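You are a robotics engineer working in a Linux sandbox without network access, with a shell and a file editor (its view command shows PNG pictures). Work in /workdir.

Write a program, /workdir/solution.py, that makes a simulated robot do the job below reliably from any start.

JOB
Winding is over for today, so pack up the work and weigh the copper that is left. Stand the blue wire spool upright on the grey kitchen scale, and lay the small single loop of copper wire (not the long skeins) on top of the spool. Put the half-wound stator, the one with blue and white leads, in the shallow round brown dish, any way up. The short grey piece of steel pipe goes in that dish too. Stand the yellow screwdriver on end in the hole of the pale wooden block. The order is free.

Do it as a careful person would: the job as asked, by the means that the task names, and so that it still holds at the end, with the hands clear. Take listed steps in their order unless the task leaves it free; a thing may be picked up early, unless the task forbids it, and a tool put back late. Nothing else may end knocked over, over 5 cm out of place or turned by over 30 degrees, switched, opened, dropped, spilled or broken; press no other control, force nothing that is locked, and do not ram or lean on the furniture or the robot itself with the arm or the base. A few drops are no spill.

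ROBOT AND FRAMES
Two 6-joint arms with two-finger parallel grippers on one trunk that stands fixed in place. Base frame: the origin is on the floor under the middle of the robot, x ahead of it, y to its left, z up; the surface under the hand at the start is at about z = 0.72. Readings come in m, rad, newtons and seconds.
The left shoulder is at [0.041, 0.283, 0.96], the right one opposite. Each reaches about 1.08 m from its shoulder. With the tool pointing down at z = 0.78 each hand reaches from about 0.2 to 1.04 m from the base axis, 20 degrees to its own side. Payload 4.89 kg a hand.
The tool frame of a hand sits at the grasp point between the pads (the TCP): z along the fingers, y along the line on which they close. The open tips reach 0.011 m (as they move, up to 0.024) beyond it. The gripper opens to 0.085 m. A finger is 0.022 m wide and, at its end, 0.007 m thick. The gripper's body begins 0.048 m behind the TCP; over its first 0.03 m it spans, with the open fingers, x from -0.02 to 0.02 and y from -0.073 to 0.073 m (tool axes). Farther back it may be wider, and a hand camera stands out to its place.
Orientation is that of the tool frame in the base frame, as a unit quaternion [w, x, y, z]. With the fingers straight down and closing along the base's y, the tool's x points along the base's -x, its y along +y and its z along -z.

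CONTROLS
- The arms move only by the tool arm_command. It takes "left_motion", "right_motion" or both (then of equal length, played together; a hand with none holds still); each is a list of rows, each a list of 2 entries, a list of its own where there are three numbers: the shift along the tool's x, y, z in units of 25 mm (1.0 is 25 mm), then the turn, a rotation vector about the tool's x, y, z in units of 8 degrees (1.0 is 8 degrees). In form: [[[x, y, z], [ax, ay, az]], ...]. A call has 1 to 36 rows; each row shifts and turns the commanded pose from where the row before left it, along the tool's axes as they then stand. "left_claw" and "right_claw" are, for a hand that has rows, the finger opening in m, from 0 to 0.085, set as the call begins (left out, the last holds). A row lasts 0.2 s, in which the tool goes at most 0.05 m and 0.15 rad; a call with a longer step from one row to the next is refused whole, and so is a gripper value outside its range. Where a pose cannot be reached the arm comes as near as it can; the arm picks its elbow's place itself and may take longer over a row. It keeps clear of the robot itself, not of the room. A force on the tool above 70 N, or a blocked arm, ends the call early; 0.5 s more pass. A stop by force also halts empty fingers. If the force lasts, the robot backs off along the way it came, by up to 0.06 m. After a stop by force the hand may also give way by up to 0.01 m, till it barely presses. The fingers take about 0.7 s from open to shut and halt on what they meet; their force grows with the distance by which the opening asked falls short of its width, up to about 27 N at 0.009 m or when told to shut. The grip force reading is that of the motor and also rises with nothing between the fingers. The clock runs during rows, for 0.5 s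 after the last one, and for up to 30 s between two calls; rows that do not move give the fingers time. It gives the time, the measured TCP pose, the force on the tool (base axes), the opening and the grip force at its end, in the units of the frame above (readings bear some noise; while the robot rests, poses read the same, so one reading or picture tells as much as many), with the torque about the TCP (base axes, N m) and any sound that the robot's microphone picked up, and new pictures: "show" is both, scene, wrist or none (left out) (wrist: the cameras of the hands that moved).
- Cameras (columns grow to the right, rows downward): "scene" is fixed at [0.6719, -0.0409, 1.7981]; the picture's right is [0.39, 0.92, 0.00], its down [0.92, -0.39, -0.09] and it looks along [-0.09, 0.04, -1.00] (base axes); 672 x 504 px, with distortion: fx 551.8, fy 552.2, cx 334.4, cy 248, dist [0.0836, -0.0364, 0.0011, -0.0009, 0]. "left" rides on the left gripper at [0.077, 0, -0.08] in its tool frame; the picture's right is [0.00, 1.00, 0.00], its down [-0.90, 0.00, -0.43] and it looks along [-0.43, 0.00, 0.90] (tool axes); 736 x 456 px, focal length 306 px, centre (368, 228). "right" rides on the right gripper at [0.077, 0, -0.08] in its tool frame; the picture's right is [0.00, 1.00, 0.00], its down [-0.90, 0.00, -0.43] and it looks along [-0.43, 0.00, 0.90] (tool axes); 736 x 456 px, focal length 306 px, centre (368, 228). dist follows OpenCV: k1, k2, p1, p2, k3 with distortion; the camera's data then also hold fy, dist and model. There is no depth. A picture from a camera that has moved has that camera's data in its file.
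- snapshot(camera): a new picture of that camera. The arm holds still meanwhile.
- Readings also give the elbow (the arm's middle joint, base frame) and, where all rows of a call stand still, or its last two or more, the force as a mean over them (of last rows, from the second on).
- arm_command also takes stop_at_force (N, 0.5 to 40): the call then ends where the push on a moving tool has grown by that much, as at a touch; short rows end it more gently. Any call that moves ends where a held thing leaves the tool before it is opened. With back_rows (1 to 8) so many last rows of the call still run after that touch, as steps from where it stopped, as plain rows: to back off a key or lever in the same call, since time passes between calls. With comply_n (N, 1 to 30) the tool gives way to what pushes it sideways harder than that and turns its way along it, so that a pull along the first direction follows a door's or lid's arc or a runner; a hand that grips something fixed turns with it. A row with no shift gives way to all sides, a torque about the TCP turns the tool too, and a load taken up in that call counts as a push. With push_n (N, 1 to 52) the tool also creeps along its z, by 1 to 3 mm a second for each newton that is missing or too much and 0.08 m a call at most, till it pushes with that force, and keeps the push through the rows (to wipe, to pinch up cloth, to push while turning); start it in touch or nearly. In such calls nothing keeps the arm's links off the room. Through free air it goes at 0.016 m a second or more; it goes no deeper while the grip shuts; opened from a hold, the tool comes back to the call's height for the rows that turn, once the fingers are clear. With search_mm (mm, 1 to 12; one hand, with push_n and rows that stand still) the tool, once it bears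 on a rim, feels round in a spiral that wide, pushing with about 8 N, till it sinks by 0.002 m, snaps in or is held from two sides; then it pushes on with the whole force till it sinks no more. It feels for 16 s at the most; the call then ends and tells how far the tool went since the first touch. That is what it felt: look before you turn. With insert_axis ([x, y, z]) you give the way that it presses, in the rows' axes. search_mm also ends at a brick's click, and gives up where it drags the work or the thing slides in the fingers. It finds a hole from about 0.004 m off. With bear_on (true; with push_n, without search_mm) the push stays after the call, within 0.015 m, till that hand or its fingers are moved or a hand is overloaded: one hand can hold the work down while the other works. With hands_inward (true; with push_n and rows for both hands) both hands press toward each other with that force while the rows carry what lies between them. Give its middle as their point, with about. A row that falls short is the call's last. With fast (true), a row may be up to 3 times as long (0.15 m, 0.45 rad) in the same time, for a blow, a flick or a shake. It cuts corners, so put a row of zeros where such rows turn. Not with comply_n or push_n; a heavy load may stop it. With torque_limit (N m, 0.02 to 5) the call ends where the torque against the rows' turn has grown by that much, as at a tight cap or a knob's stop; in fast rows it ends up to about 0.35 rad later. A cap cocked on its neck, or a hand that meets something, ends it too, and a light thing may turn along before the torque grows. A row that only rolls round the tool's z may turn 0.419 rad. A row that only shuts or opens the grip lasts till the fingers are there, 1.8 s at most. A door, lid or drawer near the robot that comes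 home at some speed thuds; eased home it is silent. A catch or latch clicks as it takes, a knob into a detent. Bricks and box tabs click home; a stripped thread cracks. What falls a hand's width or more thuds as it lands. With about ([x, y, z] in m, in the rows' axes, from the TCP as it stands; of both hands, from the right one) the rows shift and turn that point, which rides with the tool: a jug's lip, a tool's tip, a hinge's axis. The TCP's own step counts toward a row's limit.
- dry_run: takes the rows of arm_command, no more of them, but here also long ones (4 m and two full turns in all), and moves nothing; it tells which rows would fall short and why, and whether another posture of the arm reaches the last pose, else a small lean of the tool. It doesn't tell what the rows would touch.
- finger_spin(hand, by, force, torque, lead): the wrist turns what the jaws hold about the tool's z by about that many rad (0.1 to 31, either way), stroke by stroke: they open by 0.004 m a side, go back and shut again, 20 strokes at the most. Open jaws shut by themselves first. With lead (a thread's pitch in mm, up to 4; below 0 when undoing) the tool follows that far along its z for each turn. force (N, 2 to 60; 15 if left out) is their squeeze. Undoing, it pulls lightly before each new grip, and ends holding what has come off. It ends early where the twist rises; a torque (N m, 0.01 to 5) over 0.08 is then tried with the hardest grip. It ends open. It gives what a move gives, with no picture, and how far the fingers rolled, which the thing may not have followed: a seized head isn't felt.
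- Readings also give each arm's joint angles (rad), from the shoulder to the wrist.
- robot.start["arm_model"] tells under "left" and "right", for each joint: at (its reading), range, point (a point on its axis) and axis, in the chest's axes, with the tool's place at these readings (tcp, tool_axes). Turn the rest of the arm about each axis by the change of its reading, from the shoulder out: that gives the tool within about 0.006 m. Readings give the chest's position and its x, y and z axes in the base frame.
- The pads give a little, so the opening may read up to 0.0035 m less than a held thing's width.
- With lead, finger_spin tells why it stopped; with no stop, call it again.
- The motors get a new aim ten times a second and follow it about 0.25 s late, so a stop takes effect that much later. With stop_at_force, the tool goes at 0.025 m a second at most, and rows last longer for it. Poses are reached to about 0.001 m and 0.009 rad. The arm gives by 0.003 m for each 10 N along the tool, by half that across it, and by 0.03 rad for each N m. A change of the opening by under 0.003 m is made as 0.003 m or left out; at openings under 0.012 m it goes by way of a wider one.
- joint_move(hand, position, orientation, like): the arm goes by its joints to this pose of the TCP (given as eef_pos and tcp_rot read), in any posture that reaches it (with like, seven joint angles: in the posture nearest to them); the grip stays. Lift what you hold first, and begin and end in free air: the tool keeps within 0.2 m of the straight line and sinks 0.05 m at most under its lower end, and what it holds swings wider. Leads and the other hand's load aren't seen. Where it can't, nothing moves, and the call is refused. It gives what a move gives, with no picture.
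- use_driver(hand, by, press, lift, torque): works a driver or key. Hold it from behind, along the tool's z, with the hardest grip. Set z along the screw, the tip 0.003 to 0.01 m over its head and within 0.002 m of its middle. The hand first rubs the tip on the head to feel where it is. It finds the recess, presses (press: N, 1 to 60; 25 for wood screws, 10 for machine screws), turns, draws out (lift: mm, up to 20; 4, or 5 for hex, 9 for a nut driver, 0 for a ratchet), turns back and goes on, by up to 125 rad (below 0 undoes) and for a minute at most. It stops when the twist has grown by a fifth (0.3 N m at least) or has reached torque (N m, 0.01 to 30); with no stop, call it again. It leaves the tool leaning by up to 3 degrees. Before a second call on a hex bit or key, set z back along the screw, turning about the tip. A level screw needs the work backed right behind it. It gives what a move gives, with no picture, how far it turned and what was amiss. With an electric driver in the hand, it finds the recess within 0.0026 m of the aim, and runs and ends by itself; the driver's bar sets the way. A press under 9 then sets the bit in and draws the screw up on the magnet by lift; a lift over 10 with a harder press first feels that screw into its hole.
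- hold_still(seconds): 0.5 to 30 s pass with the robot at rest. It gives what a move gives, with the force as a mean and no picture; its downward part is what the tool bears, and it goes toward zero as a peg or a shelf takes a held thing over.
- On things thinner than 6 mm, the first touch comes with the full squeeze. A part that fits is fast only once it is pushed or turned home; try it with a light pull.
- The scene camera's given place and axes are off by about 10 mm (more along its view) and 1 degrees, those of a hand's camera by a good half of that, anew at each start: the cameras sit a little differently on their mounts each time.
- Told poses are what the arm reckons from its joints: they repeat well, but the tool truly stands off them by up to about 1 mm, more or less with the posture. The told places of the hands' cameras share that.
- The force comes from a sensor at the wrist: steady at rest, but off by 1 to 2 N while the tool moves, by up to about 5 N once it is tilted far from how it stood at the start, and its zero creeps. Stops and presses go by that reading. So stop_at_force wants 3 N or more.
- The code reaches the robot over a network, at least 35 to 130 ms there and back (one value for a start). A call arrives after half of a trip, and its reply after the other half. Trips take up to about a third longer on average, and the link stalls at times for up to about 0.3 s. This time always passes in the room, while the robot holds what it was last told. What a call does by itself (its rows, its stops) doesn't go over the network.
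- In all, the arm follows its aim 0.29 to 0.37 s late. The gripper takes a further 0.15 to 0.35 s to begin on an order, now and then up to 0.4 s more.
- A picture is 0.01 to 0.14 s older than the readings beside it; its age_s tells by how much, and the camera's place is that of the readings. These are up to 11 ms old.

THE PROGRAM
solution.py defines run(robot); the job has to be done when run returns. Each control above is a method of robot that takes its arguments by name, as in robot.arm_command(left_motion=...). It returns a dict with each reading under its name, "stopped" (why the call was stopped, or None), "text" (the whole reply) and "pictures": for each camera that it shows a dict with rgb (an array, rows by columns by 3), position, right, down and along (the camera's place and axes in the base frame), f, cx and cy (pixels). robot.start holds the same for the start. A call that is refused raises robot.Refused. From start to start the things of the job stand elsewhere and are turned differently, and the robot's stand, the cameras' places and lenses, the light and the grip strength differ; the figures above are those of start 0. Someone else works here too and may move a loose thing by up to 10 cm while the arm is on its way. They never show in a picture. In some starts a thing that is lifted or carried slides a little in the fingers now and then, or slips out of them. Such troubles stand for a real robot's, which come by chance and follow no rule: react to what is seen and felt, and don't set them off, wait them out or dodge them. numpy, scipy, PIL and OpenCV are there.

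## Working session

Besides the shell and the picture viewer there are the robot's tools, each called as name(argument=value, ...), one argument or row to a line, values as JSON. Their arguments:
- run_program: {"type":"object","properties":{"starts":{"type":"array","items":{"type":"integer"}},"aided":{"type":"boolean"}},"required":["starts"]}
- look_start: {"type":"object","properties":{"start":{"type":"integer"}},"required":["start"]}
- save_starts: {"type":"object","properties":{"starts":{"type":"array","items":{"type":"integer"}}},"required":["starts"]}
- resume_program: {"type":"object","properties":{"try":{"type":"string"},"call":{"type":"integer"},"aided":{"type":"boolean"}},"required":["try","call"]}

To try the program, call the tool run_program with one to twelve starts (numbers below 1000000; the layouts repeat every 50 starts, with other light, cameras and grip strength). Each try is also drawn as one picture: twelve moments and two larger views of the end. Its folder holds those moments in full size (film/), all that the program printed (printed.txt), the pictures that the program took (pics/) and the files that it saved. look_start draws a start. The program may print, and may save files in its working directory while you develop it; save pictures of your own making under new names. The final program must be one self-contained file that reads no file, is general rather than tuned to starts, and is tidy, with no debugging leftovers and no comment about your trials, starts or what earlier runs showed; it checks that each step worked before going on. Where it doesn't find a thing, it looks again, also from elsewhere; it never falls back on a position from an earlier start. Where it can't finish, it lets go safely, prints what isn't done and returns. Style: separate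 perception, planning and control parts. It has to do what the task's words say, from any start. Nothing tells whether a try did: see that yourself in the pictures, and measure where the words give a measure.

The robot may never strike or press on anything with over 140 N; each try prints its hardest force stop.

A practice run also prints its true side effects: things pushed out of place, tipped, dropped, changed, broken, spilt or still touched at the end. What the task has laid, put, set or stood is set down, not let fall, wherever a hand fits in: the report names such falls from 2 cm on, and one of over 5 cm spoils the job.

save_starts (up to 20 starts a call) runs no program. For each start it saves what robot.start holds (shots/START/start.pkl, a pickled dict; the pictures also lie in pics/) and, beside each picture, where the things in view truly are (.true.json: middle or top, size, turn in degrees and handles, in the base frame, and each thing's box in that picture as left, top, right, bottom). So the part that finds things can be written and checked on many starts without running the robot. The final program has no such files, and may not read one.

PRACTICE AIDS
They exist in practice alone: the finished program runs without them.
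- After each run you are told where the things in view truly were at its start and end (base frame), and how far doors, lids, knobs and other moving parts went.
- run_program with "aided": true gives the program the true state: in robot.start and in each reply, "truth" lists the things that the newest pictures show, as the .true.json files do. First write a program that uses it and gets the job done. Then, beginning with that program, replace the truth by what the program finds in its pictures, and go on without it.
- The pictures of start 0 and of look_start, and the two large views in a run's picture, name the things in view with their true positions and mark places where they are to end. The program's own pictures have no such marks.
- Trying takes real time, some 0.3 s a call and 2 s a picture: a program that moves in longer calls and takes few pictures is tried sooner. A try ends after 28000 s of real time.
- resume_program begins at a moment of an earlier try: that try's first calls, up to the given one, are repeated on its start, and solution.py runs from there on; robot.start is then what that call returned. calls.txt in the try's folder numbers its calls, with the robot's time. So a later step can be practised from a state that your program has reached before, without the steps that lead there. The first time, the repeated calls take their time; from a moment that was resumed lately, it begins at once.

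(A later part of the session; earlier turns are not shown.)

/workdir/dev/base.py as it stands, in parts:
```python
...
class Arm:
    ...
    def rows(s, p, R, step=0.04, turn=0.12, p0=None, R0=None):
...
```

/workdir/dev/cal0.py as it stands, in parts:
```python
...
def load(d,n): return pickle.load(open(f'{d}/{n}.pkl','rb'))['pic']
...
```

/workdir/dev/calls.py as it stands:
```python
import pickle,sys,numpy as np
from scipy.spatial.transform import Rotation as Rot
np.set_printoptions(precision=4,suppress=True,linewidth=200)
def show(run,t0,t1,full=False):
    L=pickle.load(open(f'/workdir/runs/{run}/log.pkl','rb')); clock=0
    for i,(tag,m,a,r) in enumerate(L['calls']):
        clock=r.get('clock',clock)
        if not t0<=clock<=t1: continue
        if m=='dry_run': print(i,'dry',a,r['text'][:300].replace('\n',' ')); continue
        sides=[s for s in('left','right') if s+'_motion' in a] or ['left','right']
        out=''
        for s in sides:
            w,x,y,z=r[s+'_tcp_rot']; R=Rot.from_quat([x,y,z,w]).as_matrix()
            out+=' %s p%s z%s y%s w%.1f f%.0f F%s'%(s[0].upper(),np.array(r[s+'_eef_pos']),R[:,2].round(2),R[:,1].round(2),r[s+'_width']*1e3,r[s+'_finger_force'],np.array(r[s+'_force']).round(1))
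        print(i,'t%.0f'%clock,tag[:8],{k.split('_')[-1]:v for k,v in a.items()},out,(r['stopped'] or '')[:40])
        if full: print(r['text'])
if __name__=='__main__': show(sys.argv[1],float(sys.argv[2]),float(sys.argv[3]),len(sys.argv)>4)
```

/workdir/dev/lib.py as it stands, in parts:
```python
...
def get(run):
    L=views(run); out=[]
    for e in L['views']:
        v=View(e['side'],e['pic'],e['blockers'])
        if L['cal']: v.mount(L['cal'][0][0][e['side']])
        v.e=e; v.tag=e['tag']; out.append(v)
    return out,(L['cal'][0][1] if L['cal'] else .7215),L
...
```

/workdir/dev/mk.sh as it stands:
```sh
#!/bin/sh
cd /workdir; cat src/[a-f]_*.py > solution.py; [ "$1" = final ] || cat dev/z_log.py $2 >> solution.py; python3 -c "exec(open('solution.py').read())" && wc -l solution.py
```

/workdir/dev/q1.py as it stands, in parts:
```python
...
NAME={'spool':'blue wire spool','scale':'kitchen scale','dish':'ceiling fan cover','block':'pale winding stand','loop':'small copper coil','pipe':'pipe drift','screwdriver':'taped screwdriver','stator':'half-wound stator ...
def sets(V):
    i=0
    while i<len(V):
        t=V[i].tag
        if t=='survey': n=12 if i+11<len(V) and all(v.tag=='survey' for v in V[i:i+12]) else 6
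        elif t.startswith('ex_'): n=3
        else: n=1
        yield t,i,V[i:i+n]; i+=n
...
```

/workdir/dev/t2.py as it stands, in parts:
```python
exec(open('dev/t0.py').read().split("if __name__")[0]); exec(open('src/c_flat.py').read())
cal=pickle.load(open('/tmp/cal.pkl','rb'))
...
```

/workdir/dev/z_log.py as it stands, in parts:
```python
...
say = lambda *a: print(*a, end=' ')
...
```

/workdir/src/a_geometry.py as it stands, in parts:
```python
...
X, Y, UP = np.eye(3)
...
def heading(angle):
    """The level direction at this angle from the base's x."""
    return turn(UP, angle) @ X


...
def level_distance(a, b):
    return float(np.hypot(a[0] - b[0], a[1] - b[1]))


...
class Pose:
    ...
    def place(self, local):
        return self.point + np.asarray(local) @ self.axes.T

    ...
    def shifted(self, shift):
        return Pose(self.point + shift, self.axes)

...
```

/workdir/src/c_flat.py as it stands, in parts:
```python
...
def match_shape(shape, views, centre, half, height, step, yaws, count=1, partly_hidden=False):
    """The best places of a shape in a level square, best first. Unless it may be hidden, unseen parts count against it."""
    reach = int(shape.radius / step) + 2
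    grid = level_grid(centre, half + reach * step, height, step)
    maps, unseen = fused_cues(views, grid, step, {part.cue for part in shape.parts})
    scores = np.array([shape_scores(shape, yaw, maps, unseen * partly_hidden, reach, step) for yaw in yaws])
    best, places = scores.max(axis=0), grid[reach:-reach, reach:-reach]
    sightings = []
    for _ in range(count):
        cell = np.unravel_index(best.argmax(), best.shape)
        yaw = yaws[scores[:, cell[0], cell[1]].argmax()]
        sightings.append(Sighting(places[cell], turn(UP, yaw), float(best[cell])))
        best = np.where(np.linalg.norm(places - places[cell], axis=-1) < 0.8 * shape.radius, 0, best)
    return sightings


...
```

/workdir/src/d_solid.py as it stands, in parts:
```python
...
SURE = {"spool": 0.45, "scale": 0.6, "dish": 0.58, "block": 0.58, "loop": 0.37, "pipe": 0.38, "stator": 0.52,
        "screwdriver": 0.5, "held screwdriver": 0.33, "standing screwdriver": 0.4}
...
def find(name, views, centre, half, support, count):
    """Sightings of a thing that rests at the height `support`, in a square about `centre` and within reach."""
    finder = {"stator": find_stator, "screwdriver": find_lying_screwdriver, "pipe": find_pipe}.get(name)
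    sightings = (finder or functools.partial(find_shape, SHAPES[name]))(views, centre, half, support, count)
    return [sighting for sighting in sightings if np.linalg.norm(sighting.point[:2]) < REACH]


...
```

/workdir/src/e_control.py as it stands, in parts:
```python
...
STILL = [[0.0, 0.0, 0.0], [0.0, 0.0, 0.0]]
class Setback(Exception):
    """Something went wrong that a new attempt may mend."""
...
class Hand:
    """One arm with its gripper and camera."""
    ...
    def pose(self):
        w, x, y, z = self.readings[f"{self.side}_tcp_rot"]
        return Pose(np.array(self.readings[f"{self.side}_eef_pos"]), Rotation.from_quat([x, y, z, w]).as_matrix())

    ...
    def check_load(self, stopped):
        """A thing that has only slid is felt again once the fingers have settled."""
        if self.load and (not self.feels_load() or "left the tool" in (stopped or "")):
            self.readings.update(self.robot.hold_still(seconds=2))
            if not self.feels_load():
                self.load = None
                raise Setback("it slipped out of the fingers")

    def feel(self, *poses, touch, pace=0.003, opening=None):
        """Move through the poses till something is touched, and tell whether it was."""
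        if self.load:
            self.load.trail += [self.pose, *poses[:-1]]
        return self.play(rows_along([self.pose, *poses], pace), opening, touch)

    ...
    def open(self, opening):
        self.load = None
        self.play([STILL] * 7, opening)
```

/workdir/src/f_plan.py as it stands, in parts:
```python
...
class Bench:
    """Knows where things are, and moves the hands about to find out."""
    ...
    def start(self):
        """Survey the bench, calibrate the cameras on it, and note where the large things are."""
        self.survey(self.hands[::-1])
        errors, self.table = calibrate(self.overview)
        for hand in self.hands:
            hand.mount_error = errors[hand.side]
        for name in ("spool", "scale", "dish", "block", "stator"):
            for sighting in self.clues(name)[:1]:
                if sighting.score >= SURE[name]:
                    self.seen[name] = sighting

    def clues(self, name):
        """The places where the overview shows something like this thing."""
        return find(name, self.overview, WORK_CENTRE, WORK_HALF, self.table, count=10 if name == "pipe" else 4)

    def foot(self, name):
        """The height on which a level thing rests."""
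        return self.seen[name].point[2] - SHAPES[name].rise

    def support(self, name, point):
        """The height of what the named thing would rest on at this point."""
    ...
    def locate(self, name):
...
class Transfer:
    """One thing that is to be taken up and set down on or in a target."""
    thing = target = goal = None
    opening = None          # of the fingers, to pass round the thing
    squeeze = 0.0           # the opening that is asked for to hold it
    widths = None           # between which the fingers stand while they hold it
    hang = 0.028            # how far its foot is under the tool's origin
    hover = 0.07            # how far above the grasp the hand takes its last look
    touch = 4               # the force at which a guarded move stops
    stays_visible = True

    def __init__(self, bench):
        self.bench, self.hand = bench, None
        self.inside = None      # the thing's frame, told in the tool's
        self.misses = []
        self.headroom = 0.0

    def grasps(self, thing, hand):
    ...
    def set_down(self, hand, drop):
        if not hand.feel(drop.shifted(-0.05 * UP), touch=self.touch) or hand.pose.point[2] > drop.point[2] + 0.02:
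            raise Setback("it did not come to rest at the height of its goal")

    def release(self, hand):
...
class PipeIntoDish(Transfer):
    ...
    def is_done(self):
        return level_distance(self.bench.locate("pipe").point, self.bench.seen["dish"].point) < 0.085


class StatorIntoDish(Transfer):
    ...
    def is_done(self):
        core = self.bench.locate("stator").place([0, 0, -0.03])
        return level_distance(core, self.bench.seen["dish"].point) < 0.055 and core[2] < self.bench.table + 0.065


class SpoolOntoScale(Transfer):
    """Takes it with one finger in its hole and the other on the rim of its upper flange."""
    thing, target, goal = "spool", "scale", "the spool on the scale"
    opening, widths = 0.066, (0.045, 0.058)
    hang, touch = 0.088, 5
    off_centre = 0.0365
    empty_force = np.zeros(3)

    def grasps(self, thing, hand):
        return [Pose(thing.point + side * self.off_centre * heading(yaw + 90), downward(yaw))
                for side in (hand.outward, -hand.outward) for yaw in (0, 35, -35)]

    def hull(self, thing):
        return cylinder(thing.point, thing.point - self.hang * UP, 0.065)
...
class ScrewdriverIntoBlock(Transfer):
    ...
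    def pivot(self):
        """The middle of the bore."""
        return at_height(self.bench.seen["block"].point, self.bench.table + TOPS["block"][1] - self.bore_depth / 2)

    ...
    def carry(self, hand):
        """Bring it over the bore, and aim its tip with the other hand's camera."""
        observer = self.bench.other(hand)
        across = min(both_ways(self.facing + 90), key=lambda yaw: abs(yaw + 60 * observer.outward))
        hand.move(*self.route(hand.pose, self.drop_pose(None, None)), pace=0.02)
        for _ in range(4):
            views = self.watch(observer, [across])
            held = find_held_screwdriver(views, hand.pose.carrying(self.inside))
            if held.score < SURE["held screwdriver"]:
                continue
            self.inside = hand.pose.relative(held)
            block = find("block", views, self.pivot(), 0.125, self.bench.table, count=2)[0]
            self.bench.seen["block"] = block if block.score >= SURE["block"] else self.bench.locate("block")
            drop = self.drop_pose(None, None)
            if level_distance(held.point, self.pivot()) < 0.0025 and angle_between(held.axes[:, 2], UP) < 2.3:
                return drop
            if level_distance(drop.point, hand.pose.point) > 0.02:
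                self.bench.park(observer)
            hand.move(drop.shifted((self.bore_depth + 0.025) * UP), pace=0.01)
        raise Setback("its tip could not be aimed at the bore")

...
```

```bash
cd /workdir; python3 - <<'E'
import pickle,numpy as np,glob
np.set_printoptions(precision=3,suppress=True)
for d in sorted(glob.glob('runs/02[456]_*')):
  try: L=pickle.load(open(d+'/log.pkl','rb'))
  except Exception as e: print(d,e); continue
  V=L['views']; last={}; out=[]
  for v in V:
    for n,t in v['truth'].items():
        if 'centre' not in t: continue
        c=np.array(t['centre'])
        if n in last and np.linalg.norm(c-last[n])>0.012 and np.linalg.norm(c-last[n])<0.13 and abs(c[2]-last[n][2])<0.004: out.append('%s@%.0f %s'%(n[:14],v['clock'],c-last[n]))
        last[n]=c
  print(d[-11:],out)
E
```

```text
/024_start0 ['thick copper s@14 [-0.018  0.025 -0.001]', 'thin copper sk@106 [ 0.037 -0.008 -0.003]', 'thick copper s@109 [ 0.018 -0.025  0.001]', 'thin copper sk@518 [-0.037  0.008  0.003]', 'thick copper s@518 [-0.018  0.025 -0.001]', 'thick copper s@522 [ 0.018 -0.025  0.001]', 'thin copper sk@528 [ 0.037 -0.008 -0.003]', 'thin copper sk@542 [-0.037  0.008  0.003]', 'thin copper sk@547 [ 0.037 -0.008 -0.003]', 'thick copper s@558 [-0.018  0.025 -0.001]', 'thin copper sk@561 [-0.037  0.008  0.003]', 'thin copper sk@564 [ 0.037 -0.008 -0.003]', 'thin copper sk@606 [-0.037  0.008  0.003]', 'thin copper sk@612 [ 0.037 -0.008 -0.003]', 'thick copper s@612 [ 0.018 -0.025  0.001]', 'thick copper s@616 [-0.018  0.025 -0.001]', 'thick copper s@624 [ 0.018 -0.025  0.001]', 'thin copper sk@630 [-0.037  0.008  0.003]', 'thin copper sk@635 [ 0.037 -0.008 -0.003]', 'thick copper s@646 [-0.018  0.025 -0.001]', 'thin copper sk@649 [-0.037  0.008  0.003]', 'thin copper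 sk@652 [ 0.037 -0.008 -0.003]', 'thin copper sk@716 [-0.037  0.008  0.003]', 'thick copper s@719 [ 0.018 -0.025  0.001]', 'thin copper sk@726 [ 0.037 -0.008 -0.003]', 'thin copper sk@740 [-0.037  0.008  0.003]', 'thin copper sk@745 [ 0.037 -0.008 -0.003]', 'thick copper s@756 [-0.018  0.025 -0.001]', 'thin copper sk@759 [-0.037  0.008  0.003]', 'thin copper sk@762 [ 0.037 -0.008 -0.003]', 'thin copper sk@803 [-0.037  0.008  0.003]', 'thin copper sk@810 [ 0.037 -0.008 -0.003]', 'thick copper s@810 [ 0.018 -0.025  0.001]', 'thick copper s@813 [-0.018  0.025 -0.001]', 'thick copper s@821 [ 0.018 -0.025  0.001]', 'thin copper sk@827 [-0.037  0.008  0.003]', 'thin copper sk@832 [ 0.037 -0.008 -0.003]', 'thick copper s@844 [-0.018  0.025 -0.001]', 'thin copper sk@847 [-0.037  0.008  0.003]', 'thin copper sk@850 [ 0.037 -0.008 -0.003]', 'thin copper sk@913 [-0.037  0.008  0.003]', 'thick copper s@916 [ 0.018 -0.025  0.001]', 'thin copper sk@923 [ 0.037 -0.008 -0.003]', 'thin copper sk@936 [-0.037  0.008  0.003]', 'thin copper sk@941 [ 0.037 -0.008 -0.003]', 'thick copper s@952 [-0.018  0.025 -0.001]', 'thin copper sk@955 [-0.037  0.008  0.003]', 'thin copper sk@958 [ 0.037 -0.008 -0.003]', 'thin copper sk@1000 [-0.037  0.008  0.003]', 'thin copper sk@1007 [ 0.037 -0.008 -0.003]', 'thick copper s@1007 [ 0.018 -0.025  0.001]', 'thick copper s@1010 [-0.018  0.025 -0.001]', 'thick copper s@1018 [ 0.018 -0.025  0.001]', 'thin copper sk@1024 [-0.037  0.008  0.003]', 'thin copper sk@1029 [ 0.037 -0.008 -0.003]', 'thick copper s@1029 [-0.018  0.025 -0.001]', 'thin copper sk@1032 [-0.037  0.008  0.003]', 'thin copper sk@1035 [ 0.037 -0.008 -0.003]', 'thick copper s@1040 [ 0.018 -0.025  0.001]', 'thin copper sk@1046 [-0.037  0.008  0.003]', 'thick copper s@1110 [-0.018  0.025 -0.001]',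 'thick copper s@1113 [ 0.018 -0.025  0.001]', 'thin copper sk@1120 [ 0.037 -0.008 -0.003]', 'thin copper sk@1134 [-0.037  0.008  0.003]', 'thin copper sk@1139 [ 0.037 -0.008 -0.003]', 'thick copper s@1139 [-0.018  0.025 -0.001]', 'thin copper sk@1142 [-0.037  0.008  0.003]', 'thin copper sk@1145 [ 0.037 -0.008 -0.003]', 'thick copper s@1150 [ 0.018 -0.025  0.001]', 'thin copper sk@1198 [-0.037  0.008  0.003]', 'thick copper s@1198 [-0.018  0.025 -0.001]', 'thin copper sk@1204 [ 0.037 -0.008 -0.003]', 'thick copper s@1204 [ 0.018 -0.025  0.001]', 'thick copper s@1208 [-0.018  0.025 -0.001]', 'thick copper s@1216 [ 0.018 -0.025  0.001]', 'thin copper sk@1222 [-0.037  0.008  0.003]', 'thin copper sk@1227 [ 0.037 -0.008 -0.003]', 'thin copper sk@1233 [-0.037  0.008  0.003]', 'thin copper sk@1238 [ 0.037 -0.008 -0.003]', 'thick copper s@1238 [-0.018  0.025 -0.001]', 'thin copper sk@1241 [-0.037  0.008  0.003]', 'thin copper sk@1244 [ 0.037 -0.008 -0.003]', 'thin copper sk@1308 [-0.037  0.008  0.003]', 'thick copper s@1311 [ 0.018 -0.025  0.001]', 'thin copper sk@1318 [ 0.037 -0.008 -0.003]', 'thin copper sk@1332 [-0.037  0.008  0.003]', 'thin copper sk@1337 [ 0.037 -0.008 -0.003]', 'thick copper s@1337 [-0.018  0.025 -0.001]', 'thin copper sk@1340 [-0.037  0.008  0.003]', 'thin copper sk@1343 [ 0.037 -0.008 -0.003]', 'thick copper s@1349 [ 0.018 -0.025  0.001]', 'thin copper sk@1396 [-0.037  0.008  0.003]', 'thick copper s@1396 [-0.018  0.025 -0.001]', 'thin copper sk@1403 [ 0.037 -0.008 -0.003]', 'thick copper s@1403 [ 0.018 -0.025  0.001]', 'thick copper s@1406 [-0.018  0.025 -0.001]', 'thick copper s@1414 [ 0.018 -0.025  0.001]', 'thin copper sk@1420 [-0.037  0.008  0.003]', 'thin copper sk@1425 [ 0.037 -0.008 -0.003]', 'thick copper s@1436 [-0.018  0.025 -0.001]', 'thin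 copper sk@1439 [-0.037  0.008  0.003]', 'thin copper sk@1442 [ 0.037 -0.008 -0.003]', 'thin copper sk@1506 [-0.037  0.008  0.003]', 'thick copper s@1509 [ 0.018 -0.025  0.001]', 'thin copper sk@1516 [ 0.037 -0.008 -0.003]', 'thin copper sk@1530 [-0.037  0.008  0.003]', 'thin copper sk@1535 [ 0.037 -0.008 -0.003]', 'thick copper s@1535 [-0.018  0.025 -0.001]', 'thin copper sk@1538 [-0.037  0.008  0.003]', 'thin copper sk@1541 [ 0.037 -0.008 -0.003]', 'thick copper s@1546 [ 0.018 -0.025  0.001]', 'thin copper sk@1593 [-0.037  0.008  0.003]', 'thick copper s@1593 [-0.018  0.025 -0.001]', 'thin copper sk@1600 [ 0.037 -0.008 -0.003]', 'thick copper s@1600 [ 0.018 -0.025  0.001]', 'thick copper s@1603 [-0.018  0.025 -0.001]', 'thick copper s@1611 [ 0.018 -0.025  0.001]', 'thin copper sk@1617 [-0.037  0.008  0.003]', 'thin copper sk@1622 [ 0.037 -0.008 -0.003]', 'thick copper s@1633 [-0.018  0.025 -0.001]', 'thin copper sk@1636 [-0.037  0.008  0.003]', 'thin copper sk@1639 [ 0.037 -0.008 -0.003]', 'thin copper sk@1659 [-0.037  0.008  0.003]', 'thick copper s@1659 [ 0.018 -0.025  0.001]', 'thick copper s@1698 [-0.018  0.025 -0.001]']
/024_start1 ['thick copper s@20 [ 0.018 -0.025  0.001]', 'thin copper sk@24 [ 0.037 -0.008 -0.003]', 'thick copper s@506 [-0.018  0.025 -0.001]', 'thin copper sk@523 [-0.037  0.008  0.003]', 'thin copper sk@530 [ 0.037 -0.008 -0.003]', 'thick copper s@530 [ 0.018 -0.025  0.001]', 'thick copper s@564 [-0.018  0.025 -0.001]', 'thin copper sk@567 [-0.037  0.008  0.003]', 'thin copper sk@570 [ 0.037 -0.008 -0.003]', 'thin copper sk@613 [-0.037  0.008  0.003]', 'thin copper sk@619 [ 0.037 -0.008 -0.003]', 'thick copper s@619 [ 0.018 -0.025  0.001]', 'thick copper s@623 [-0.018  0.025 -0.001]', 'thick copper s@631 [ 0.018 -0.025  0.001]', 'thick copper s@642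 [-0.018  0.025 -0.001]', 'thin copper sk@646 [-0.037  0.008  0.003]', 'thin copper sk@649 [ 0.037 -0.008 -0.003]', 'thick copper s@654 [ 0.018 -0.025  0.001]', 'thick copper s@710 [-0.018  0.025 -0.001]', 'thin copper sk@726 [-0.037  0.008  0.003]', 'thin copper sk@733 [ 0.037 -0.008 -0.003]', 'thick copper s@733 [ 0.018 -0.025  0.001]', 'thick copper s@768 [-0.018  0.025 -0.001]', 'thin copper sk@771 [-0.037  0.008  0.003]', 'thin copper sk@774 [ 0.037 -0.008 -0.003]', 'thin copper sk@817 [-0.037  0.008  0.003]', 'thin copper sk@824 [ 0.037 -0.008 -0.003]', 'thick copper s@824 [ 0.018 -0.025  0.001]', 'thick copper s@827 [-0.018  0.025 -0.001]', 'thick copper s@835 [ 0.018 -0.025  0.001]', 'thick copper s@847 [-0.018  0.025 -0.001]', 'thin copper sk@850 [-0.037  0.008  0.003]', 'thin copper sk@853 [ 0.037 -0.008 -0.003]', 'thick copper s@858 [ 0.018 -0.025  0.001]', 'thick copper s@914 [-0.018  0.025 -0.001]', 'thin copper sk@930 [-0.037  0.008  0.003]', 'thin copper sk@937 [ 0.037 -0.008 -0.003]', 'thick copper s@937 [ 0.018 -0.025  0.001]', 'thick copper s@971 [-0.018  0.025 -0.001]', 'thin copper sk@974 [-0.037  0.008  0.003]', 'thin copper sk@978 [ 0.037 -0.008 -0.003]', 'thin copper sk@1021 [-0.037  0.008  0.003]', 'thin copper sk@1028 [ 0.037 -0.008 -0.003]', 'thick copper s@1028 [ 0.018 -0.025  0.001]', 'thick copper s@1031 [-0.018  0.025 -0.001]', 'thick copper s@1040 [ 0.018 -0.025  0.001]', 'thick copper s@1051 [-0.018  0.025 -0.001]', 'thin copper sk@1054 [-0.037  0.008  0.003]', 'thin copper sk@1057 [ 0.037 -0.008 -0.003]', 'thick copper s@1062 [ 0.018 -0.025  0.001]', 'thick copper s@1119 [-0.018  0.025 -0.001]', 'thin copper sk@1135 [-0.037  0.008  0.003]', 'thin copper sk@1142 [ 0.037 -0.008 -0.003]', 'thick copper s@1142 [ 0.018 -0.025  0.001]', 'thick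 copper s@1176 [-0.018  0.025 -0.001]', 'thin copper sk@1179 [-0.037  0.008  0.003]', 'thin copper sk@1182 [ 0.037 -0.008 -0.003]', 'thin copper sk@1225 [-0.037  0.008  0.003]', 'thin copper sk@1232 [ 0.037 -0.008 -0.003]', 'thick copper s@1232 [ 0.018 -0.025  0.001]', 'thick copper s@1236 [-0.018  0.025 -0.001]', 'thick copper s@1244 [ 0.018 -0.025  0.001]', 'thick copper s@1255 [-0.018  0.025 -0.001]', 'thin copper sk@1258 [-0.037  0.008  0.003]', 'thin copper sk@1261 [ 0.037 -0.008 -0.003]', 'thick copper s@1267 [ 0.018 -0.025  0.001]', 'thin copper sk@1273 [-0.037  0.008  0.003]', 'thick copper s@1323 [-0.018  0.025 -0.001]', 'thin copper sk@1346 [ 0.037 -0.008 -0.003]', 'thick copper s@1346 [ 0.018 -0.025  0.001]', 'thin copper sk@1364 [-0.037  0.008  0.003]', 'thin copper sk@1369 [ 0.037 -0.008 -0.003]', 'thick copper s@1380 [-0.018  0.025 -0.001]', 'thin copper sk@1384 [-0.037  0.008  0.003]', 'thin copper sk@1387 [ 0.037 -0.008 -0.003]', 'thin copper sk@1430 [-0.037  0.008  0.003]', 'thin copper sk@1436 [ 0.037 -0.008 -0.003]', 'thick copper s@1436 [ 0.018 -0.025  0.001]', 'thick copper s@1440 [-0.018  0.025 -0.001]', 'thick copper s@1447 [ 0.018 -0.025  0.001]', 'thick copper s@1470 [-0.018  0.025 -0.001]', 'thin copper sk@1473 [-0.037  0.008  0.003]', 'thin copper sk@1476 [ 0.037 -0.008 -0.003]', 'thin copper sk@1542 [-0.037  0.008  0.003]', 'thin copper sk@1549 [ 0.037 -0.008 -0.003]', 'thick copper s@1549 [ 0.018 -0.025  0.001]', 'thin copper sk@1590 [-0.037  0.008  0.003]', 'thick copper s@1636 [-0.018  0.025 -0.001]', 'thin copper sk@1640 [ 0.037 -0.008 -0.003]', 'thick copper s@1640 [ 0.018 -0.025  0.001]', 'thick copper s@1643 [-0.018  0.025 -0.001]', 'thick copper s@1651 [ 0.018 -0.025  0.001]', 'thick copper s@1662 [-0.018  0.025 -0.001]', 'thin copper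 sk@1665 [-0.037  0.008  0.003]', 'thin copper sk@1668 [ 0.037 -0.008 -0.003]', 'thick copper s@1674 [ 0.018 -0.025  0.001]', 'thin copper sk@1703 [-0.037  0.008  0.003]', 'thick copper s@1735 [-0.018  0.025 -0.001]', 'thick copper s@1748 [ 0.018 -0.025  0.001]', 'thick copper s@1780 [-0.018  0.025 -0.001]', 'thick copper s@1792 [ 0.018 -0.025  0.001]', 'thick copper s@1825 [-0.018  0.025 -0.001]', 'thick copper s@1838 [ 0.018 -0.025  0.001]', 'thick copper s@1869 [-0.018  0.025 -0.001]', 'thick copper s@1882 [ 0.018 -0.025  0.001]', 'thick copper s@1915 [-0.018  0.025 -0.001]', 'thick copper s@1928 [ 0.018 -0.025  0.001]']
025_start15 ['thin copper sk@19 [ 0.037 -0.008 -0.003]', 'stator lead@287 [-0.016 -0.031 -0.001]', 'stator lead@306 [ 0.009  0.028 -0.001]', 'thin copper sk@691 [-0.037  0.008  0.003]']
025_start17 ['thick copper s@110 [ 0.018 -0.025  0.001]', 'thin copper sk@110 [ 0.037 -0.008 -0.003]', 'thick copper s@173 [-0.018  0.025 -0.001]', 'thin copper sk@173 [-0.037  0.008  0.003]', 'thick copper s@175 [ 0.018 -0.025  0.001]', 'thick copper s@243 [-0.018  0.025 -0.001]', 'thin copper sk@260 [ 0.037 -0.008 -0.003]', 'thin copper sk@263 [-0.037  0.008  0.003]', 'thin copper sk@271 [ 0.037 -0.008 -0.003]', 'thin copper sk@280 [-0.037  0.008  0.003]', 'thick copper s@334 [ 0.018 -0.025  0.001]', 'thin copper sk@334 [ 0.037 -0.008 -0.003]', 'thick copper s@344 [-0.018  0.025 -0.001]', 'thin copper sk@364 [-0.037  0.008  0.003]', 'thick copper s@390 [ 0.018 -0.025  0.001]', 'thin copper sk@390 [ 0.037 -0.008 -0.003]', 'small copper c@728 [-0.026  0.017  0.001]', 'thick copper s@814 [-0.018  0.025 -0.001]', 'thick copper s@821 [ 0.018 -0.025  0.001]', 'thin copper sk@821 [-0.037  0.008  0.003]', 'thin copper sk@824 [ 0.037 -0.008 -0.003]', 'thin copper sk@858 [-0.037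  0.008  0.003]', 'thin copper sk@863 [ 0.037 -0.008 -0.003]', 'thin copper sk@869 [-0.037  0.008  0.003]', 'thick copper s@910 [-0.018  0.025 -0.001]', 'thick copper s@917 [ 0.018 -0.025  0.001]', 'thin copper sk@917 [ 0.037 -0.008 -0.003]', 'thin copper sk@984 [-0.037  0.008  0.003]', 'thick copper s@1021 [-0.018  0.025 -0.001]']
025_start52 ['thick copper s@19 [ 0.018 -0.025  0.001]', 'thin copper sk@23 [ 0.037 -0.008 -0.003]', 'half-wound sta@217 [-0.004 -0.036  0.001]', 'stator lead@217 [-0.028 -0.065 -0.003]', 'thin copper sk@284 [-0.037  0.008  0.003]', 'thick copper s@291 [-0.018  0.025 -0.001]', 'thick copper s@294 [ 0.018 -0.025  0.001]', 'thick copper s@380 [-0.018  0.025 -0.001]', 'thin copper sk@387 [ 0.037 -0.008 -0.003]', 'thick copper s@387 [ 0.018 -0.025  0.001]', 'thick copper s@390 [-0.018  0.025 -0.001]', 'thin copper sk@672 [-0.037  0.008  0.003]', 'half-wound sta@713 [0.012 0.016 0.   ]']
025_start53 ['thick copper s@113 [ 0.018 -0.025  0.001]', 'thin copper sk@113 [ 0.037 -0.008 -0.003]', 'small copper c@456 [ 0.002 -0.013  0.   ]', 'thin copper sk@558 [-0.037  0.008  0.003]', 'thick copper s@606 [-0.018  0.025 -0.001]', 'thick copper s@609 [ 0.018 -0.025  0.001]', 'thick copper s@612 [-0.018  0.025 -0.001]', 'thick copper s@622 [ 0.018 -0.025  0.001]', 'thick copper s@645 [-0.018  0.025 -0.001]']
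025_start54 ['thin copper sk@20 [ 0.037 -0.008 -0.003]', 'thin copper sk@533 [-0.037  0.008  0.003]']
025_start55 ['thick copper s@107 [ 0.018 -0.025  0.001]', 'thin copper sk@110 [-0.037  0.008  0.003]', 'thick copper s@111 [-0.018  0.025 -0.001]', 'thin copper sk@172 [ 0.037 -0.008 -0.003]', 'thick copper s@174 [ 0.018 -0.025  0.001]', 'small copper c@680 [-0.009  0.015  0.   ]', 'thick copper s@848 [-0.018  0.025 -0.001]', 'thin copper sk@848 [-0.037  0.008  0.003]']
025_start56 ['thick copper s@24 [ 0.018 -0.025  0.001]', 'thick copper s@106 [-0.018  0.025 -0.001]', 'thin copper sk@109 [ 0.037 -0.008 -0.003]', 'thick copper s@112 [ 0.018 -0.025  0.001]', 'thin copper sk@515 [-0.037  0.008  0.003]']
025_start58 ['thick copper s@13 [ 0.018 -0.025  0.001]', 'thin copper sk@20 [ 0.037 -0.008 -0.003]', 'thin copper sk@103 [-0.037  0.008  0.003]', 'thick copper s@103 [-0.018  0.025 -0.001]', 'thin copper sk@106 [ 0.037 -0.008 -0.003]', 'thick copper s@109 [ 0.018 -0.025  0.001]', 'thin copper sk@181 [-0.037  0.008  0.003]', 'thick copper s@181 [-0.018  0.025 -0.001]', 'thin copper sk@184 [ 0.037 -0.008 -0.003]', 'thick copper s@187 [ 0.018 -0.025  0.001]', 'thin copper sk@231 [-0.037  0.008  0.003]', 'thin copper sk@238 [ 0.037 -0.008 -0.003]', 'thick copper s@248 [-0.018  0.025 -0.001]', 'thin copper sk@251 [-0.037  0.008  0.003]', 'thick copper s@812 [ 0.018 -0.023  0.001]']
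025_start59 ['thick copper s@13 [-0.018  0.025 -0.001]', 'thin copper sk@107 [ 0.037 -0.008 -0.003]', 'thick copper s@110 [ 0.018 -0.025  0.001]', 'stator lead@281 [ 0.012  0.035 -0.003]', 'stator lead@352 [-0.012 -0.035  0.003]', 'stator lead@399 [ 0.012  0.035 -0.003]', 'stator lead@452 [-0.012 -0.035  0.003]', 'stator lead@475 [ 0.012  0.035 -0.003]', 'thin copper sk@490 [-0.037  0.008  0.003]']
025_start61 ['thin copper sk@20 [ 0.037 -0.008 -0.003]', 'thin copper sk@103 [-0.037  0.008  0.003]', 'thick copper s@103 [-0.018  0.025 -0.001]', 'thin copper sk@106 [ 0.037 -0.008 -0.003]', 'thick copper s@109 [ 0.018 -0.025  0.001]', 'thin copper sk@503 [-0.037  0.008  0.003]']
025_start64 ['thick copper s@22 [ 0.018 -0.025  0.001]', 'thick copper s@613 [-0.018  0.025 -0.001]', 'thick copper s@622 [ 0.018 -0.025  0.001]', 'stator lead@676 [-0.008 -0.03  -0.003]']
025_start72 ['thick copper s@14 [-0.018  0.025 -0.001]', 'thin copper sk@108 [ 0.037 -0.008 -0.003]', 'thick copper s@111 [ 0.018 -0.025  0.001]', 'thin copper sk@567 [-0.037  0.008  0.003]', 'thick copper s@604 [-0.018  0.025 -0.001]']
026_start15 ['thin copper sk@19 [ 0.037 -0.008 -0.003]', 'thin copper sk@108 [-0.037  0.008  0.003]', 'thick copper s@108 [-0.018  0.025 -0.001]', 'thin copper sk@110 [ 0.037 -0.008 -0.003]', 'thick copper s@113 [ 0.018 -0.025  0.001]', 'thin copper sk@517 [-0.037  0.008  0.003]', 'thick copper s@517 [-0.018  0.025 -0.001]', 'thick copper s@520 [ 0.018 -0.025  0.001]', 'taped screwdri@627 [-0.002  0.015  0.   ]', 'thick copper s@627 [-0.018  0.025 -0.001]', 'thick copper s@642 [ 0.018 -0.025  0.001]', 'thick copper s@659 [-0.018  0.025 -0.001]', 'thick copper s@670 [ 0.018 -0.025  0.001]']
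026_start17 ['thick copper s@118 [ 0.018 -0.025  0.001]', 'thin copper sk@118 [ 0.037 -0.008 -0.003]', 'small copper c@484 [-0.026  0.017  0.001]', 'thin copper sk@611 [-0.037  0.008  0.003]', 'thick copper s@649 [-0.018  0.025 -0.001]']
026_start52 ['thick copper s@19 [ 0.018 -0.025  0.001]', 'thin copper sk@22 [ 0.037 -0.008 -0.003]', 'thin copper sk@518 [-0.037  0.008  0.003]']
026_start55 ['thick copper s@112 [ 0.018 -0.025  0.001]', 'thin copper sk@505 [-0.037  0.008  0.003]']
026_start57 ['thin copper sk@111 [ 0.037 -0.008 -0.003]', 'thick copper s@111 [-0.018  0.025 -0.001]', 'thick copper s@114 [ 0.018 -0.025  0.001]', 'thin copper sk@519 [-0.037  0.008  0.003]']
026_start60 ['thick copper s@113 [ 0.018 -0.025  0.001]', 'thin copper sk@113 [ 0.037 -0.008 -0.003]', 'thin copper sk@526 [-0.037  0.008  0.003]']
026_start62 ['thin copper sk@112 [ 0.037 -0.008 -0.003]', 'thick copper s@115 [ 0.018 -0.025  0.001]', 'thin copper sk@534 [-0.037  0.008  0.003]']
026_start63 ['thin copper sk@19 [ 0.037 -0.008 -0.003]', 'thin copper sk@106 [-0.037  0.008  0.003]', 'thick copper s@106 [-0.018  0.025 -0.001]', 'thin copper sk@108 [ 0.037 -0.008 -0.003]', 'thick copper s@111 [ 0.018 -0.025  0.001]', 'thin copper sk@528 [-0.037  0.008  0.003]']
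026_start66 ['thin copper sk@14 [-0.037  0.008  0.003]', 'thick copper s@14 [-0.018  0.025 -0.001]', 'thin copper sk@112 [ 0.037 -0.008 -0.003]', 'thick copper s@114 [ 0.018 -0.025  0.001]', 'thin copper sk@516 [-0.037  0.008  0.003]']
026_start68 ['thick copper s@121 [ 0.018 -0.025  0.001]', 'thin copper sk@121 [ 0.037 -0.008 -0.003]', 'thin copper sk@623 [-0.037  0.008  0.003]']
026_start69 ['thin copper sk@108 [ 0.037 -0.008 -0.003]', 'thick copper s@110 [ 0.018 -0.025  0.001]', 'thin copper sk@510 [-0.037  0.008  0.003]']
026_start70 ['thick copper s@13 [-0.018  0.025 -0.001]', 'thin copper sk@112 [ 0.037 -0.008 -0.003]', 'thick copper s@115 [ 0.018 -0.025  0.001]', 'thin copper sk@539 [-0.037  0.008  0.003]', 'thick copper s@590 [-0.018  0.025 -0.001]', 'thick copper s@594 [ 0.018 -0.025  0.001]', 'thick copper s@596 [-0.018  0.025 -0.001]', 'thick copper s@608 [ 0.018 -0.025  0.001]']
```

```bash
cd /workdir; python3 - <<'E'
import re
p='src/f_plan.py'; s=open(p).read()
def rep(a,b):
    global s
    assert s.count(a)==1,(s.count(a),a); s=s.replace(a,b)
rep('''        if not hand.feel(drop.shifted(-0.05 * UP), touch=self.touch) or hand.pose.point[2] > drop.point[2] + 0.02:
            raise Setback("it did not come to rest at the height of its goal")
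''','''        """Lower it till it rests. A touch that comes early may be a mere jolt, so it is felt for again."""
        for _ in range(3):
            if not hand.feel(drop.shifted(-self.leeway * UP), touch=self.touch):
                raise Setback(f"the {self.target} was not felt under it")
            if hand.pose.point[2] < drop.point[2] + 0.004:
                break
        if hand.pose.point[2] > drop.point[2] + 0.02:
            raise Setback("it met something above its goal")
''')
rep('''    touch = 4               # the force at which a guarded move stops
''','''    leeway = 0.05           # how much lower than planned it may come to rest
    touch = 4               # the force at which a guarded move stops
''')
rep('''    hang, touch = 0.088, 5
''','''    hang, leeway, touch = 0.088, 0.014, 5
''')
rep('''        for name in ("spool", "scale", "dish", "block", "stator"):
            for sighting in self.clues(name)[:1]:
                if sighting.score >= SURE[name]:
                    self.seen[name] = sighting
''','''        for name in ("spool", "scale", "dish", "block", "stator"):
            self.note(name, self.clues(name))

    def note(self, name, sightings):
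        """Keep the best of the sightings if it is sure, and tell whether it is."""
        sure = bool(sightings) and sightings[0].score >= SURE[name]
        if sure:
            self.seen[name] = sightings[0]
        return sure

    def update(self, name, views):
        """Note a known thing anew if these views show it, and tell whether they do."""
        return self.note(name, find(name, views, self.seen[name].point, 0.125, self.table, count=2))
''')
rep('''            block = find("block", views, self.pivot(), 0.125, self.bench.table, count=2)[0]
            self.bench.seen["block"] = block if block.score >= SURE["block"] else self.bench.locate("block")
''','''            if not self.bench.update("block", views):
                self.bench.locate("block")
''')
rep('''        return level_distance(self.bench.locate("pipe").point, self.bench.seen["dish"].point) < 0.085
''','''        pipe = self.bench.locate("pipe")
        self.bench.update("dish", self.bench.close_up)
        return level_distance(pipe.point, self.bench.seen["dish"].point) < 0.085
''')
rep('''        core = self.bench.locate("stator").place([0, 0, -0.03])
''','''        core = self.bench.locate("stator").place([0, 0, -0.03])
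        self.bench.update("dish", self.bench.close_up)
''')
open(p,'w').write(s)
p='src/c_flat.py'; s=open(p).read()
rep('''    """The best places of a shape in a level square, best first. Unless it may be hidden, unseen parts count against it."""
''','''    """The best places of a shape in a level square, best first.

    Its unseen parts count against it, unless it may be `partly_hidden`.
    """
''')
open(p,'w').write(s)
E
awk 'length>120{print FILENAME": "FNR}' src/*.py; cat dev/lib.py; cat dev/q4.py
```

```text
import sys,time; sys.path.insert(0,'/workdir/dev')
from vw import *
exec(''.join(open('/workdir/src/'+f).read() for f in ['a_geometry.py','b_views.py','c_flat.py','d_solid.py','e_control.py','f_plan.py']))
np.set_printoptions(precision=3,suppress=True,linewidth=200)
def get(run):
    L=views(run); out=[]
    for e in L['views']:
        v=View(e['side'],e['pic'],e['blockers'])
        if L['cal']: v.mount(L['cal'][0][0][e['side']])
        v.e=e; v.tag=e['tag']; out.append(v)
    return out,(L['cal'][0][1] if L['cal'] else .7215),L
def masked(v):
    im=v.rgb.copy(); k=v.clear(); im[...,1]=np.where(k<.5,np.minimum(255,im[...,1].astype(int)+60),im[...,1]); return im
# re-runs every logged examine / survey through the current find(); prints true score / best false score
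from q1 import *
for run in sys.argv[2:]:
    V,z,L=get(run); cnt={}; out=[]
    for tag,i,vs in sets(V):
        cnt[tag]=cnt.get(tag,0)+1
        for name in sys.argv[1].split(','):
            if tag not in('survey','ex_'+name) or cnt[tag]>(1 if tag=='survey' else 7): continue
            tr=vs[-1].e['truth']; t=np.array(tr[NAME[name]]['centre'])
            c,half,n=(WORK_CENTRE,WORK_HALF,10 if name=='pipe' else 4) if tag=='survey' else (vs[len(vs)//2].on_plane(vs[0].centre-[0,75],z),0.125,3)
            s=z if tag=='survey' else sup(tr,c,z) if name in('pipe','stator') else z+.018 if name in('spool','loop') and level_distance(t,tr[NAME['scale']]['centre'])<.09 else z
            t0=time.time(); S=find(name,vs,c,half,s,n); dt=time.time()-t0
            T=[q for q in S if level_distance(middle_of(name,q),t)<0.015]; F=[q for q in S if level_distance(middle_of(name,q),t)>0.022]
            inside=np.abs(t-c)[:2].max()<half
            out.append('%s%s:%s/%s'%(name[:4],'*%.0fs'%dt if tag=='survey' else '','%.2f(%.0f)'%(T[0].score,level_distance(middle_of(name,T[0]),t)*1e3) if T else 'MISS' if inside else '-','%.2f'%F[0].score if F else '-'))
    print(run[9:],' '.join(out).replace('0.','.'),flush=True)
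```

```bash
cd /workdir; cat > dev/q7.py <<'E'
from q1 import *
for run in sys.argv[1:]:
    V,z,L=get(run); out=[]
    for tag,i,vs in sets(V):
        if tag not in('ex_pipe','ex_stato','ex_stator'): continue
        tr=vs[-1].e['truth']; d=np.array(tr[NAME['dish']]['centre']); t=np.array(tr[NAME['pipe' if tag=='ex_pipe' else 'stator']]['centre'])
        if level_distance(d,t)>.1: continue
        S=find('dish',vs,d+[.01,.02,0],.125,z,2)
        out.append('%s %.2f(%.0f)/%.2f'%(tag[3:7],S[0].score,level_distance(S[0].point,d)*1e3,S[1].score if len(S)>1 else 0))
    print(run,' '.join(out),flush=True)
E
cd dev; python3 q7.py $(cd ../runs; ls -d 026_*)
```

```text
026_start15 pipe 0.77(2)/0.21 stat 0.71(2)/0.19 stat 0.71(2)/0.18
026_start17 pipe 0.79(0)/0.21 stat 0.76(0)/0.18 stat 0.77(0)/0.20
026_start52 pipe 0.75(0)/0.19 stat 0.74(1)/0.13 stat 0.73(1)/0.14
026_start55 pipe 0.76(2)/0.19 stat 0.74(0)/0.15 stat 0.72(0)/0.15
026_start57 pipe 0.76(0)/0.16 stat 0.72(0)/0.12 stat 0.70(1)/0.13
026_start60 pipe 0.77(0)/0.16 stat 0.76(0)/0.16 stat 0.76(1)/0.14
026_start62 pipe 0.77(2)/0.22 stat 0.78(2)/0.21 stat 0.77(2)/0.19
026_start63 pipe 0.77(0)/0.19 stat 0.74(0)/0.19 stat 0.74(0)/0.19
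026_start66 pipe 0.76(0)/0.14 stat 0.75(0)/0.19 stat 0.74(0)/0.15
026_start68 pipe 0.76(0)/0.21 stat 0.74(0)/0.18 stat 0.74(0)/0.19
026_start69 pipe 0.78(0)/0.23 stat 0.75(0)/0.20 stat 0.75(0)/0.19
026_start70 pipe 0.77(2)/0.22 stat 0.76(2)/0.21 stat 0.76(2)/0.21
```

```bash
cd /workdir; python3 - <<'E'
import pickle,numpy as np,glob
np.set_printoptions(precision=3,suppress=True)
for d in sorted(glob.glob('runs/02[1-6]_*')):
  try: L=pickle.load(open(d+'/log.pkl','rb'))
  except Exception as e: continue
  if not isinstance(L,dict): continue
  C=L['calls']
  for i,(tag,m,a,r) in enumerate(C):
    if r.get('stopped') and 'left the tool' in r['stopped']:
        s='left' if 'left_motion' in a else 'right'
        j=i-1
        while C[j][1]=='dry_run': j-=1
        print(d[-11:],i,'t%.0f'%r['clock'],a.get(s+'_motion'),np.array(C[j][3][s+'_eef_pos']),'->',np.array(r[s+'_eef_pos']),'w%.1f->%.1f'%(C[j][3][s+'_width']*1e3,r[s+'_width']*1e3),r['stopped'][:22])
E
```

```text
025_start15 153 t455 8 [0.691 0.315 0.848] -> [0.544 0.31  0.85 ] w54.1->20.5 stopped in row 5 (left
025_start53 165 t585 6 [ 0.72  -0.082  0.748] -> [ 0.72  -0.082  0.767] w18.4->0.0 stopped in row 6 (righ
026_start15 158 t616 35 [ 0.678 -0.041  0.768] -> [ 0.678 -0.041  0.841] w18.2->0.0 stopped in row 5 (righ
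026_start70 144 t567 6 [ 0.669 -0.082  0.75 ] -> [ 0.669 -0.082  0.77 ] w18.3->0.0 stopped in row 6 (righ
```

```bash
cd /workdir; cut -c1-700 runs/025_start15/printed.txt | tail -22; python3 dev/calls.py 025_start15 440 475 | cut -c1-250; for r in 025_start52 026_start15 026_start17; do grep -n "slipped" runs/$r/printed.txt | cut -c1-200; done
```

```text
table 0.7218
dish 0.75(1,-1) pipe 0.68(211,434) Setback with the pipe: no hand reaches it.
dish 0.74(1,-1) pipe 0.68(211,436) Setback with the pipe: no hand reaches it.
dish 0.74(1,-1) pipe 0.67(211,437) Setback with the pipe: no hand reaches it.
dish 0.74(1,-1) pipe 0.67(211,437) Setback with the pipe: no hand reaches it.
dish 0.74(1,-1) pipe 0.68(211,437) Setback with the pipe: no hand reaches it.
dish 0.74(1,-1) pipe 0.68(211,437) Setback with the pipe: no hand reaches it.
=> False t216
dish 0.74(1,-1) stator 0.64(1,1,1) in:0.52 L w12.8 Setback with the stator: its way was barred.
While putting the stator back, it slipped out of the fingers.
dish 0.74(1,-1) stator 0.58(1,0,2) stator 0.62(1,-0,3) in:0.56 L w12.8 in:0.67 dz3 stator 0.55(0,1,1) => True t364
scale 0.77(1,1) spool 0.74(1,1) in:0.74 L w54.1 Setback with the spool: it slipped out of the fingers.
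scale 0.73(-1,-1) spool 0.56(8,0) spool 0.60(8,0) in:0.56 L w56.3 in:0.59 dz-3 spool 0.72(0,-0) => True t580
spool 0.72(0,-0) loop 0.66(3,-0) in:0.72 L w32.0 in:0.50 dz-2 spool 0.55(0,-0) red1477 => True t668
block 0.75(1,-0) screwdriver 0.81(-1,-1,2) in:0.79 R w18.2 held 0.52(-0,-1,2) dz1 stand 0.54 28 => True t761
stator 0.54(0,1,2) => True t769
spool 0.56(0,-0) => True t784
spool 0.55(0,-0) red1478 => True t795
Not done: the pipe in the dish.
149 t441 start {'seconds': 1.0}  L p[0.7415 0.3163 0.8232] z[-0.    0.01 -1.  ] y[0.   1.   0.01] w54.1 f21 F[ 0.2  0.1 -6. ] R p[ 0.4486 -0.4682  1.0199] z[ 0. -0. -1.] y[-0.  1. -0.] w85.1 f0 F[-1.1  0.2 -0.1] 
150 t444 start {'motion': 13, 'force': 5}  L p[0.7171 0.3158 0.8311] z[-0. -0. -1.] y[ 0.  1. -0.] w54.1 f22 F[ 0.1  0.4 -6.2] 
151 t446 start {'seconds': 1.0}  L p[0.7171 0.3158 0.8311] z[-0. -0. -1.] y[ 0.  1. -0.] w54.1 f22 F[ 0.1  0.5 -6.1] R p[ 0.4486 -0.4682  1.0199] z[ 0. -0. -1.] y[-0.  1. -0.] w85.1 f0 F[-1.   0.   0.1] 
152 t449 start {'motion': 10, 'force': 5}  L p[0.6913 0.3146 0.8475] z[-0. -0. -1.] y[ 0.  1. -0.] w54.1 f22 F[-0.1  0.3 -6.3] 
153 t455 start {'motion': 8, 'force': 7}  L p[0.5438 0.31   0.8504] z[ 0. -0. -1.] y[ 0.  1. -0.] w20.5 f2 F[0.6 0.4 0.1] stopped in row 5 (left hand): the held t
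154 t458 start {'motion': 7, 'claw': 0.066}  L p[0.5438 0.3098 0.8506] z[ 0.01 -0.   -1.  ] y[ 0.  1. -0.] w65.9 f0 F[0.4 0.3 0.4] 
155 t460 start {'motion': 4}  L p[0.5431 0.3101 0.9002] z[ 0.01 -0.   -1.  ] y[ 0.  1. -0.] w65.9 f0 F[ 0.   0.  -0.4] 
156 t461 start {'motion': 4}  L p[0.543  0.31   0.9622] z[ 0.01 -0.   -1.  ] y[ 0.  1. -0.] w65.9 f0 F[-0.2  0.  -0.2] 
157 t464 ex_scale {'motion': 10, 'claw': 0.085}  L p[0.4074 0.2858 0.9884] z[ 0.09 -0.13 -0.99] y[0.82 0.57 0.  ] w84.8 f0 F[ 0.   0.3 -0.3] 
158 t467 ex_scale {'motion': 11, 'claw': 0.085}  L p[0.4515 0.2507 0.9907] z[-0.09  0.   -1.  ] y[-0.  1.  0.] w84.8 f0 F[-0.3  0.1  0. ] 
159 t470 ex_scale {'motion': 11, 'claw': 0.085}  L p[0.4065 0.2153 0.9893] z[ 0.09  0.12 -0.99] y[-0.82  0.58 -0.  ] w84.8 f0 F[ 0.   0.1 -0.1] 
4:While putting the stator back, it slipped out of the fingers.
6:block 0.75(1,-0) screwdriver 0.81(-1,-1,0) in:0.79 R w18.2 Setback with the screwdriver: it slipped out of the fingers.
7:block 0.75(1,-0) screwdriver 0.81(-1,-1,1) screwdriver 0.79(-1,-2,1) in:0.80 R w18.2 Setback with the screwdriver: it slipped out of the fingers.
5:spool 0.69(-1,1) loop 0.64(1,0) in:0.69 L w33.3 Setback with the loop: it slipped out of the fingers.
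```

```bash
cd /workdir; cat > dev/inj.py <<'E'

# ---- dev only: injected faults (false beliefs = "someone moved it"; forced drops = slips)
EVENTS = {}
def pick_events(robot):
    rng = np.random.default_rng(int(abs(sum(robot.start['left_eef_pos']) + 3 * sum(robot.start['right_eef_pos'])) * 1e5) + SALT)
    for n in ('pipe', 'stator', 'spool', 'loop', 'screwdriver'):
        for kind, p in PROB.items():
            if rng.random() < (p * 1.8 if (n, kind) == ('screwdriver', 'drop') else p):
                EVENTS[n, kind] = rng.uniform(0.15, 1.0) if kind == 'drop' else rng.uniform(0.03, 0.1) * heading(rng.uniform(0, 360))
    print('EV', [(n[:4], k, (v[:2] * 1e3).round().tolist() if k != 'drop' else round(v, 2)) for (n, k), v in EVENTS.items()])
SALT, PROB = 0, dict(thing=0.17, target=0.2, drop=0.3)
_plan = Transfer.plan
def plan(self, thing, target):
    for kind, s in (('thing', thing), ('target', target)):
        if (self.thing, kind) in EVENTS:
            s.point = s.point + EVENTS.pop((self.thing, kind)); say('[moved %s]' % kind)
    return _plan(self, thing, target)
Transfer.plan = plan
ARM = []
for cls in (Transfer, ScrewdriverIntoBlock):
    def carry(self, hand, f=cls.carry):
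        if (self.thing, 'drop') in EVENTS: ARM.append((self, EVENTS.pop((self.thing, 'drop'))))
        return f(self, hand)
    cls.carry = carry
_play = Hand.play
def play(self, rows, opening=None, touch=None):
    if ARM and self.load:
        t, share = ARM.pop()
        _play(self, rows[:max(1, int(share * len(rows)))], opening, touch)
        say('[drop at %s]' % (self.pose.point * 1e3).round())
        for claw in (t.opening, t.squeeze):
            self.readings.update(self.robot.arm_command(**{self.side + '_motion': [STILL] * 6, self.side + '_claw': claw}))
        self.check_load(None)
        say('[still held]')
        return _play(self, rows[max(1, int(share * len(rows))):], opening, touch)
    return _play(self, rows, opening, touch)
Hand.play = play
_run2 = run
def run(robot):
    pick_events(robot); _run2(robot)
E
dev/mk.sh dev dev/inj.py
```

```text
1538 solution.py
```

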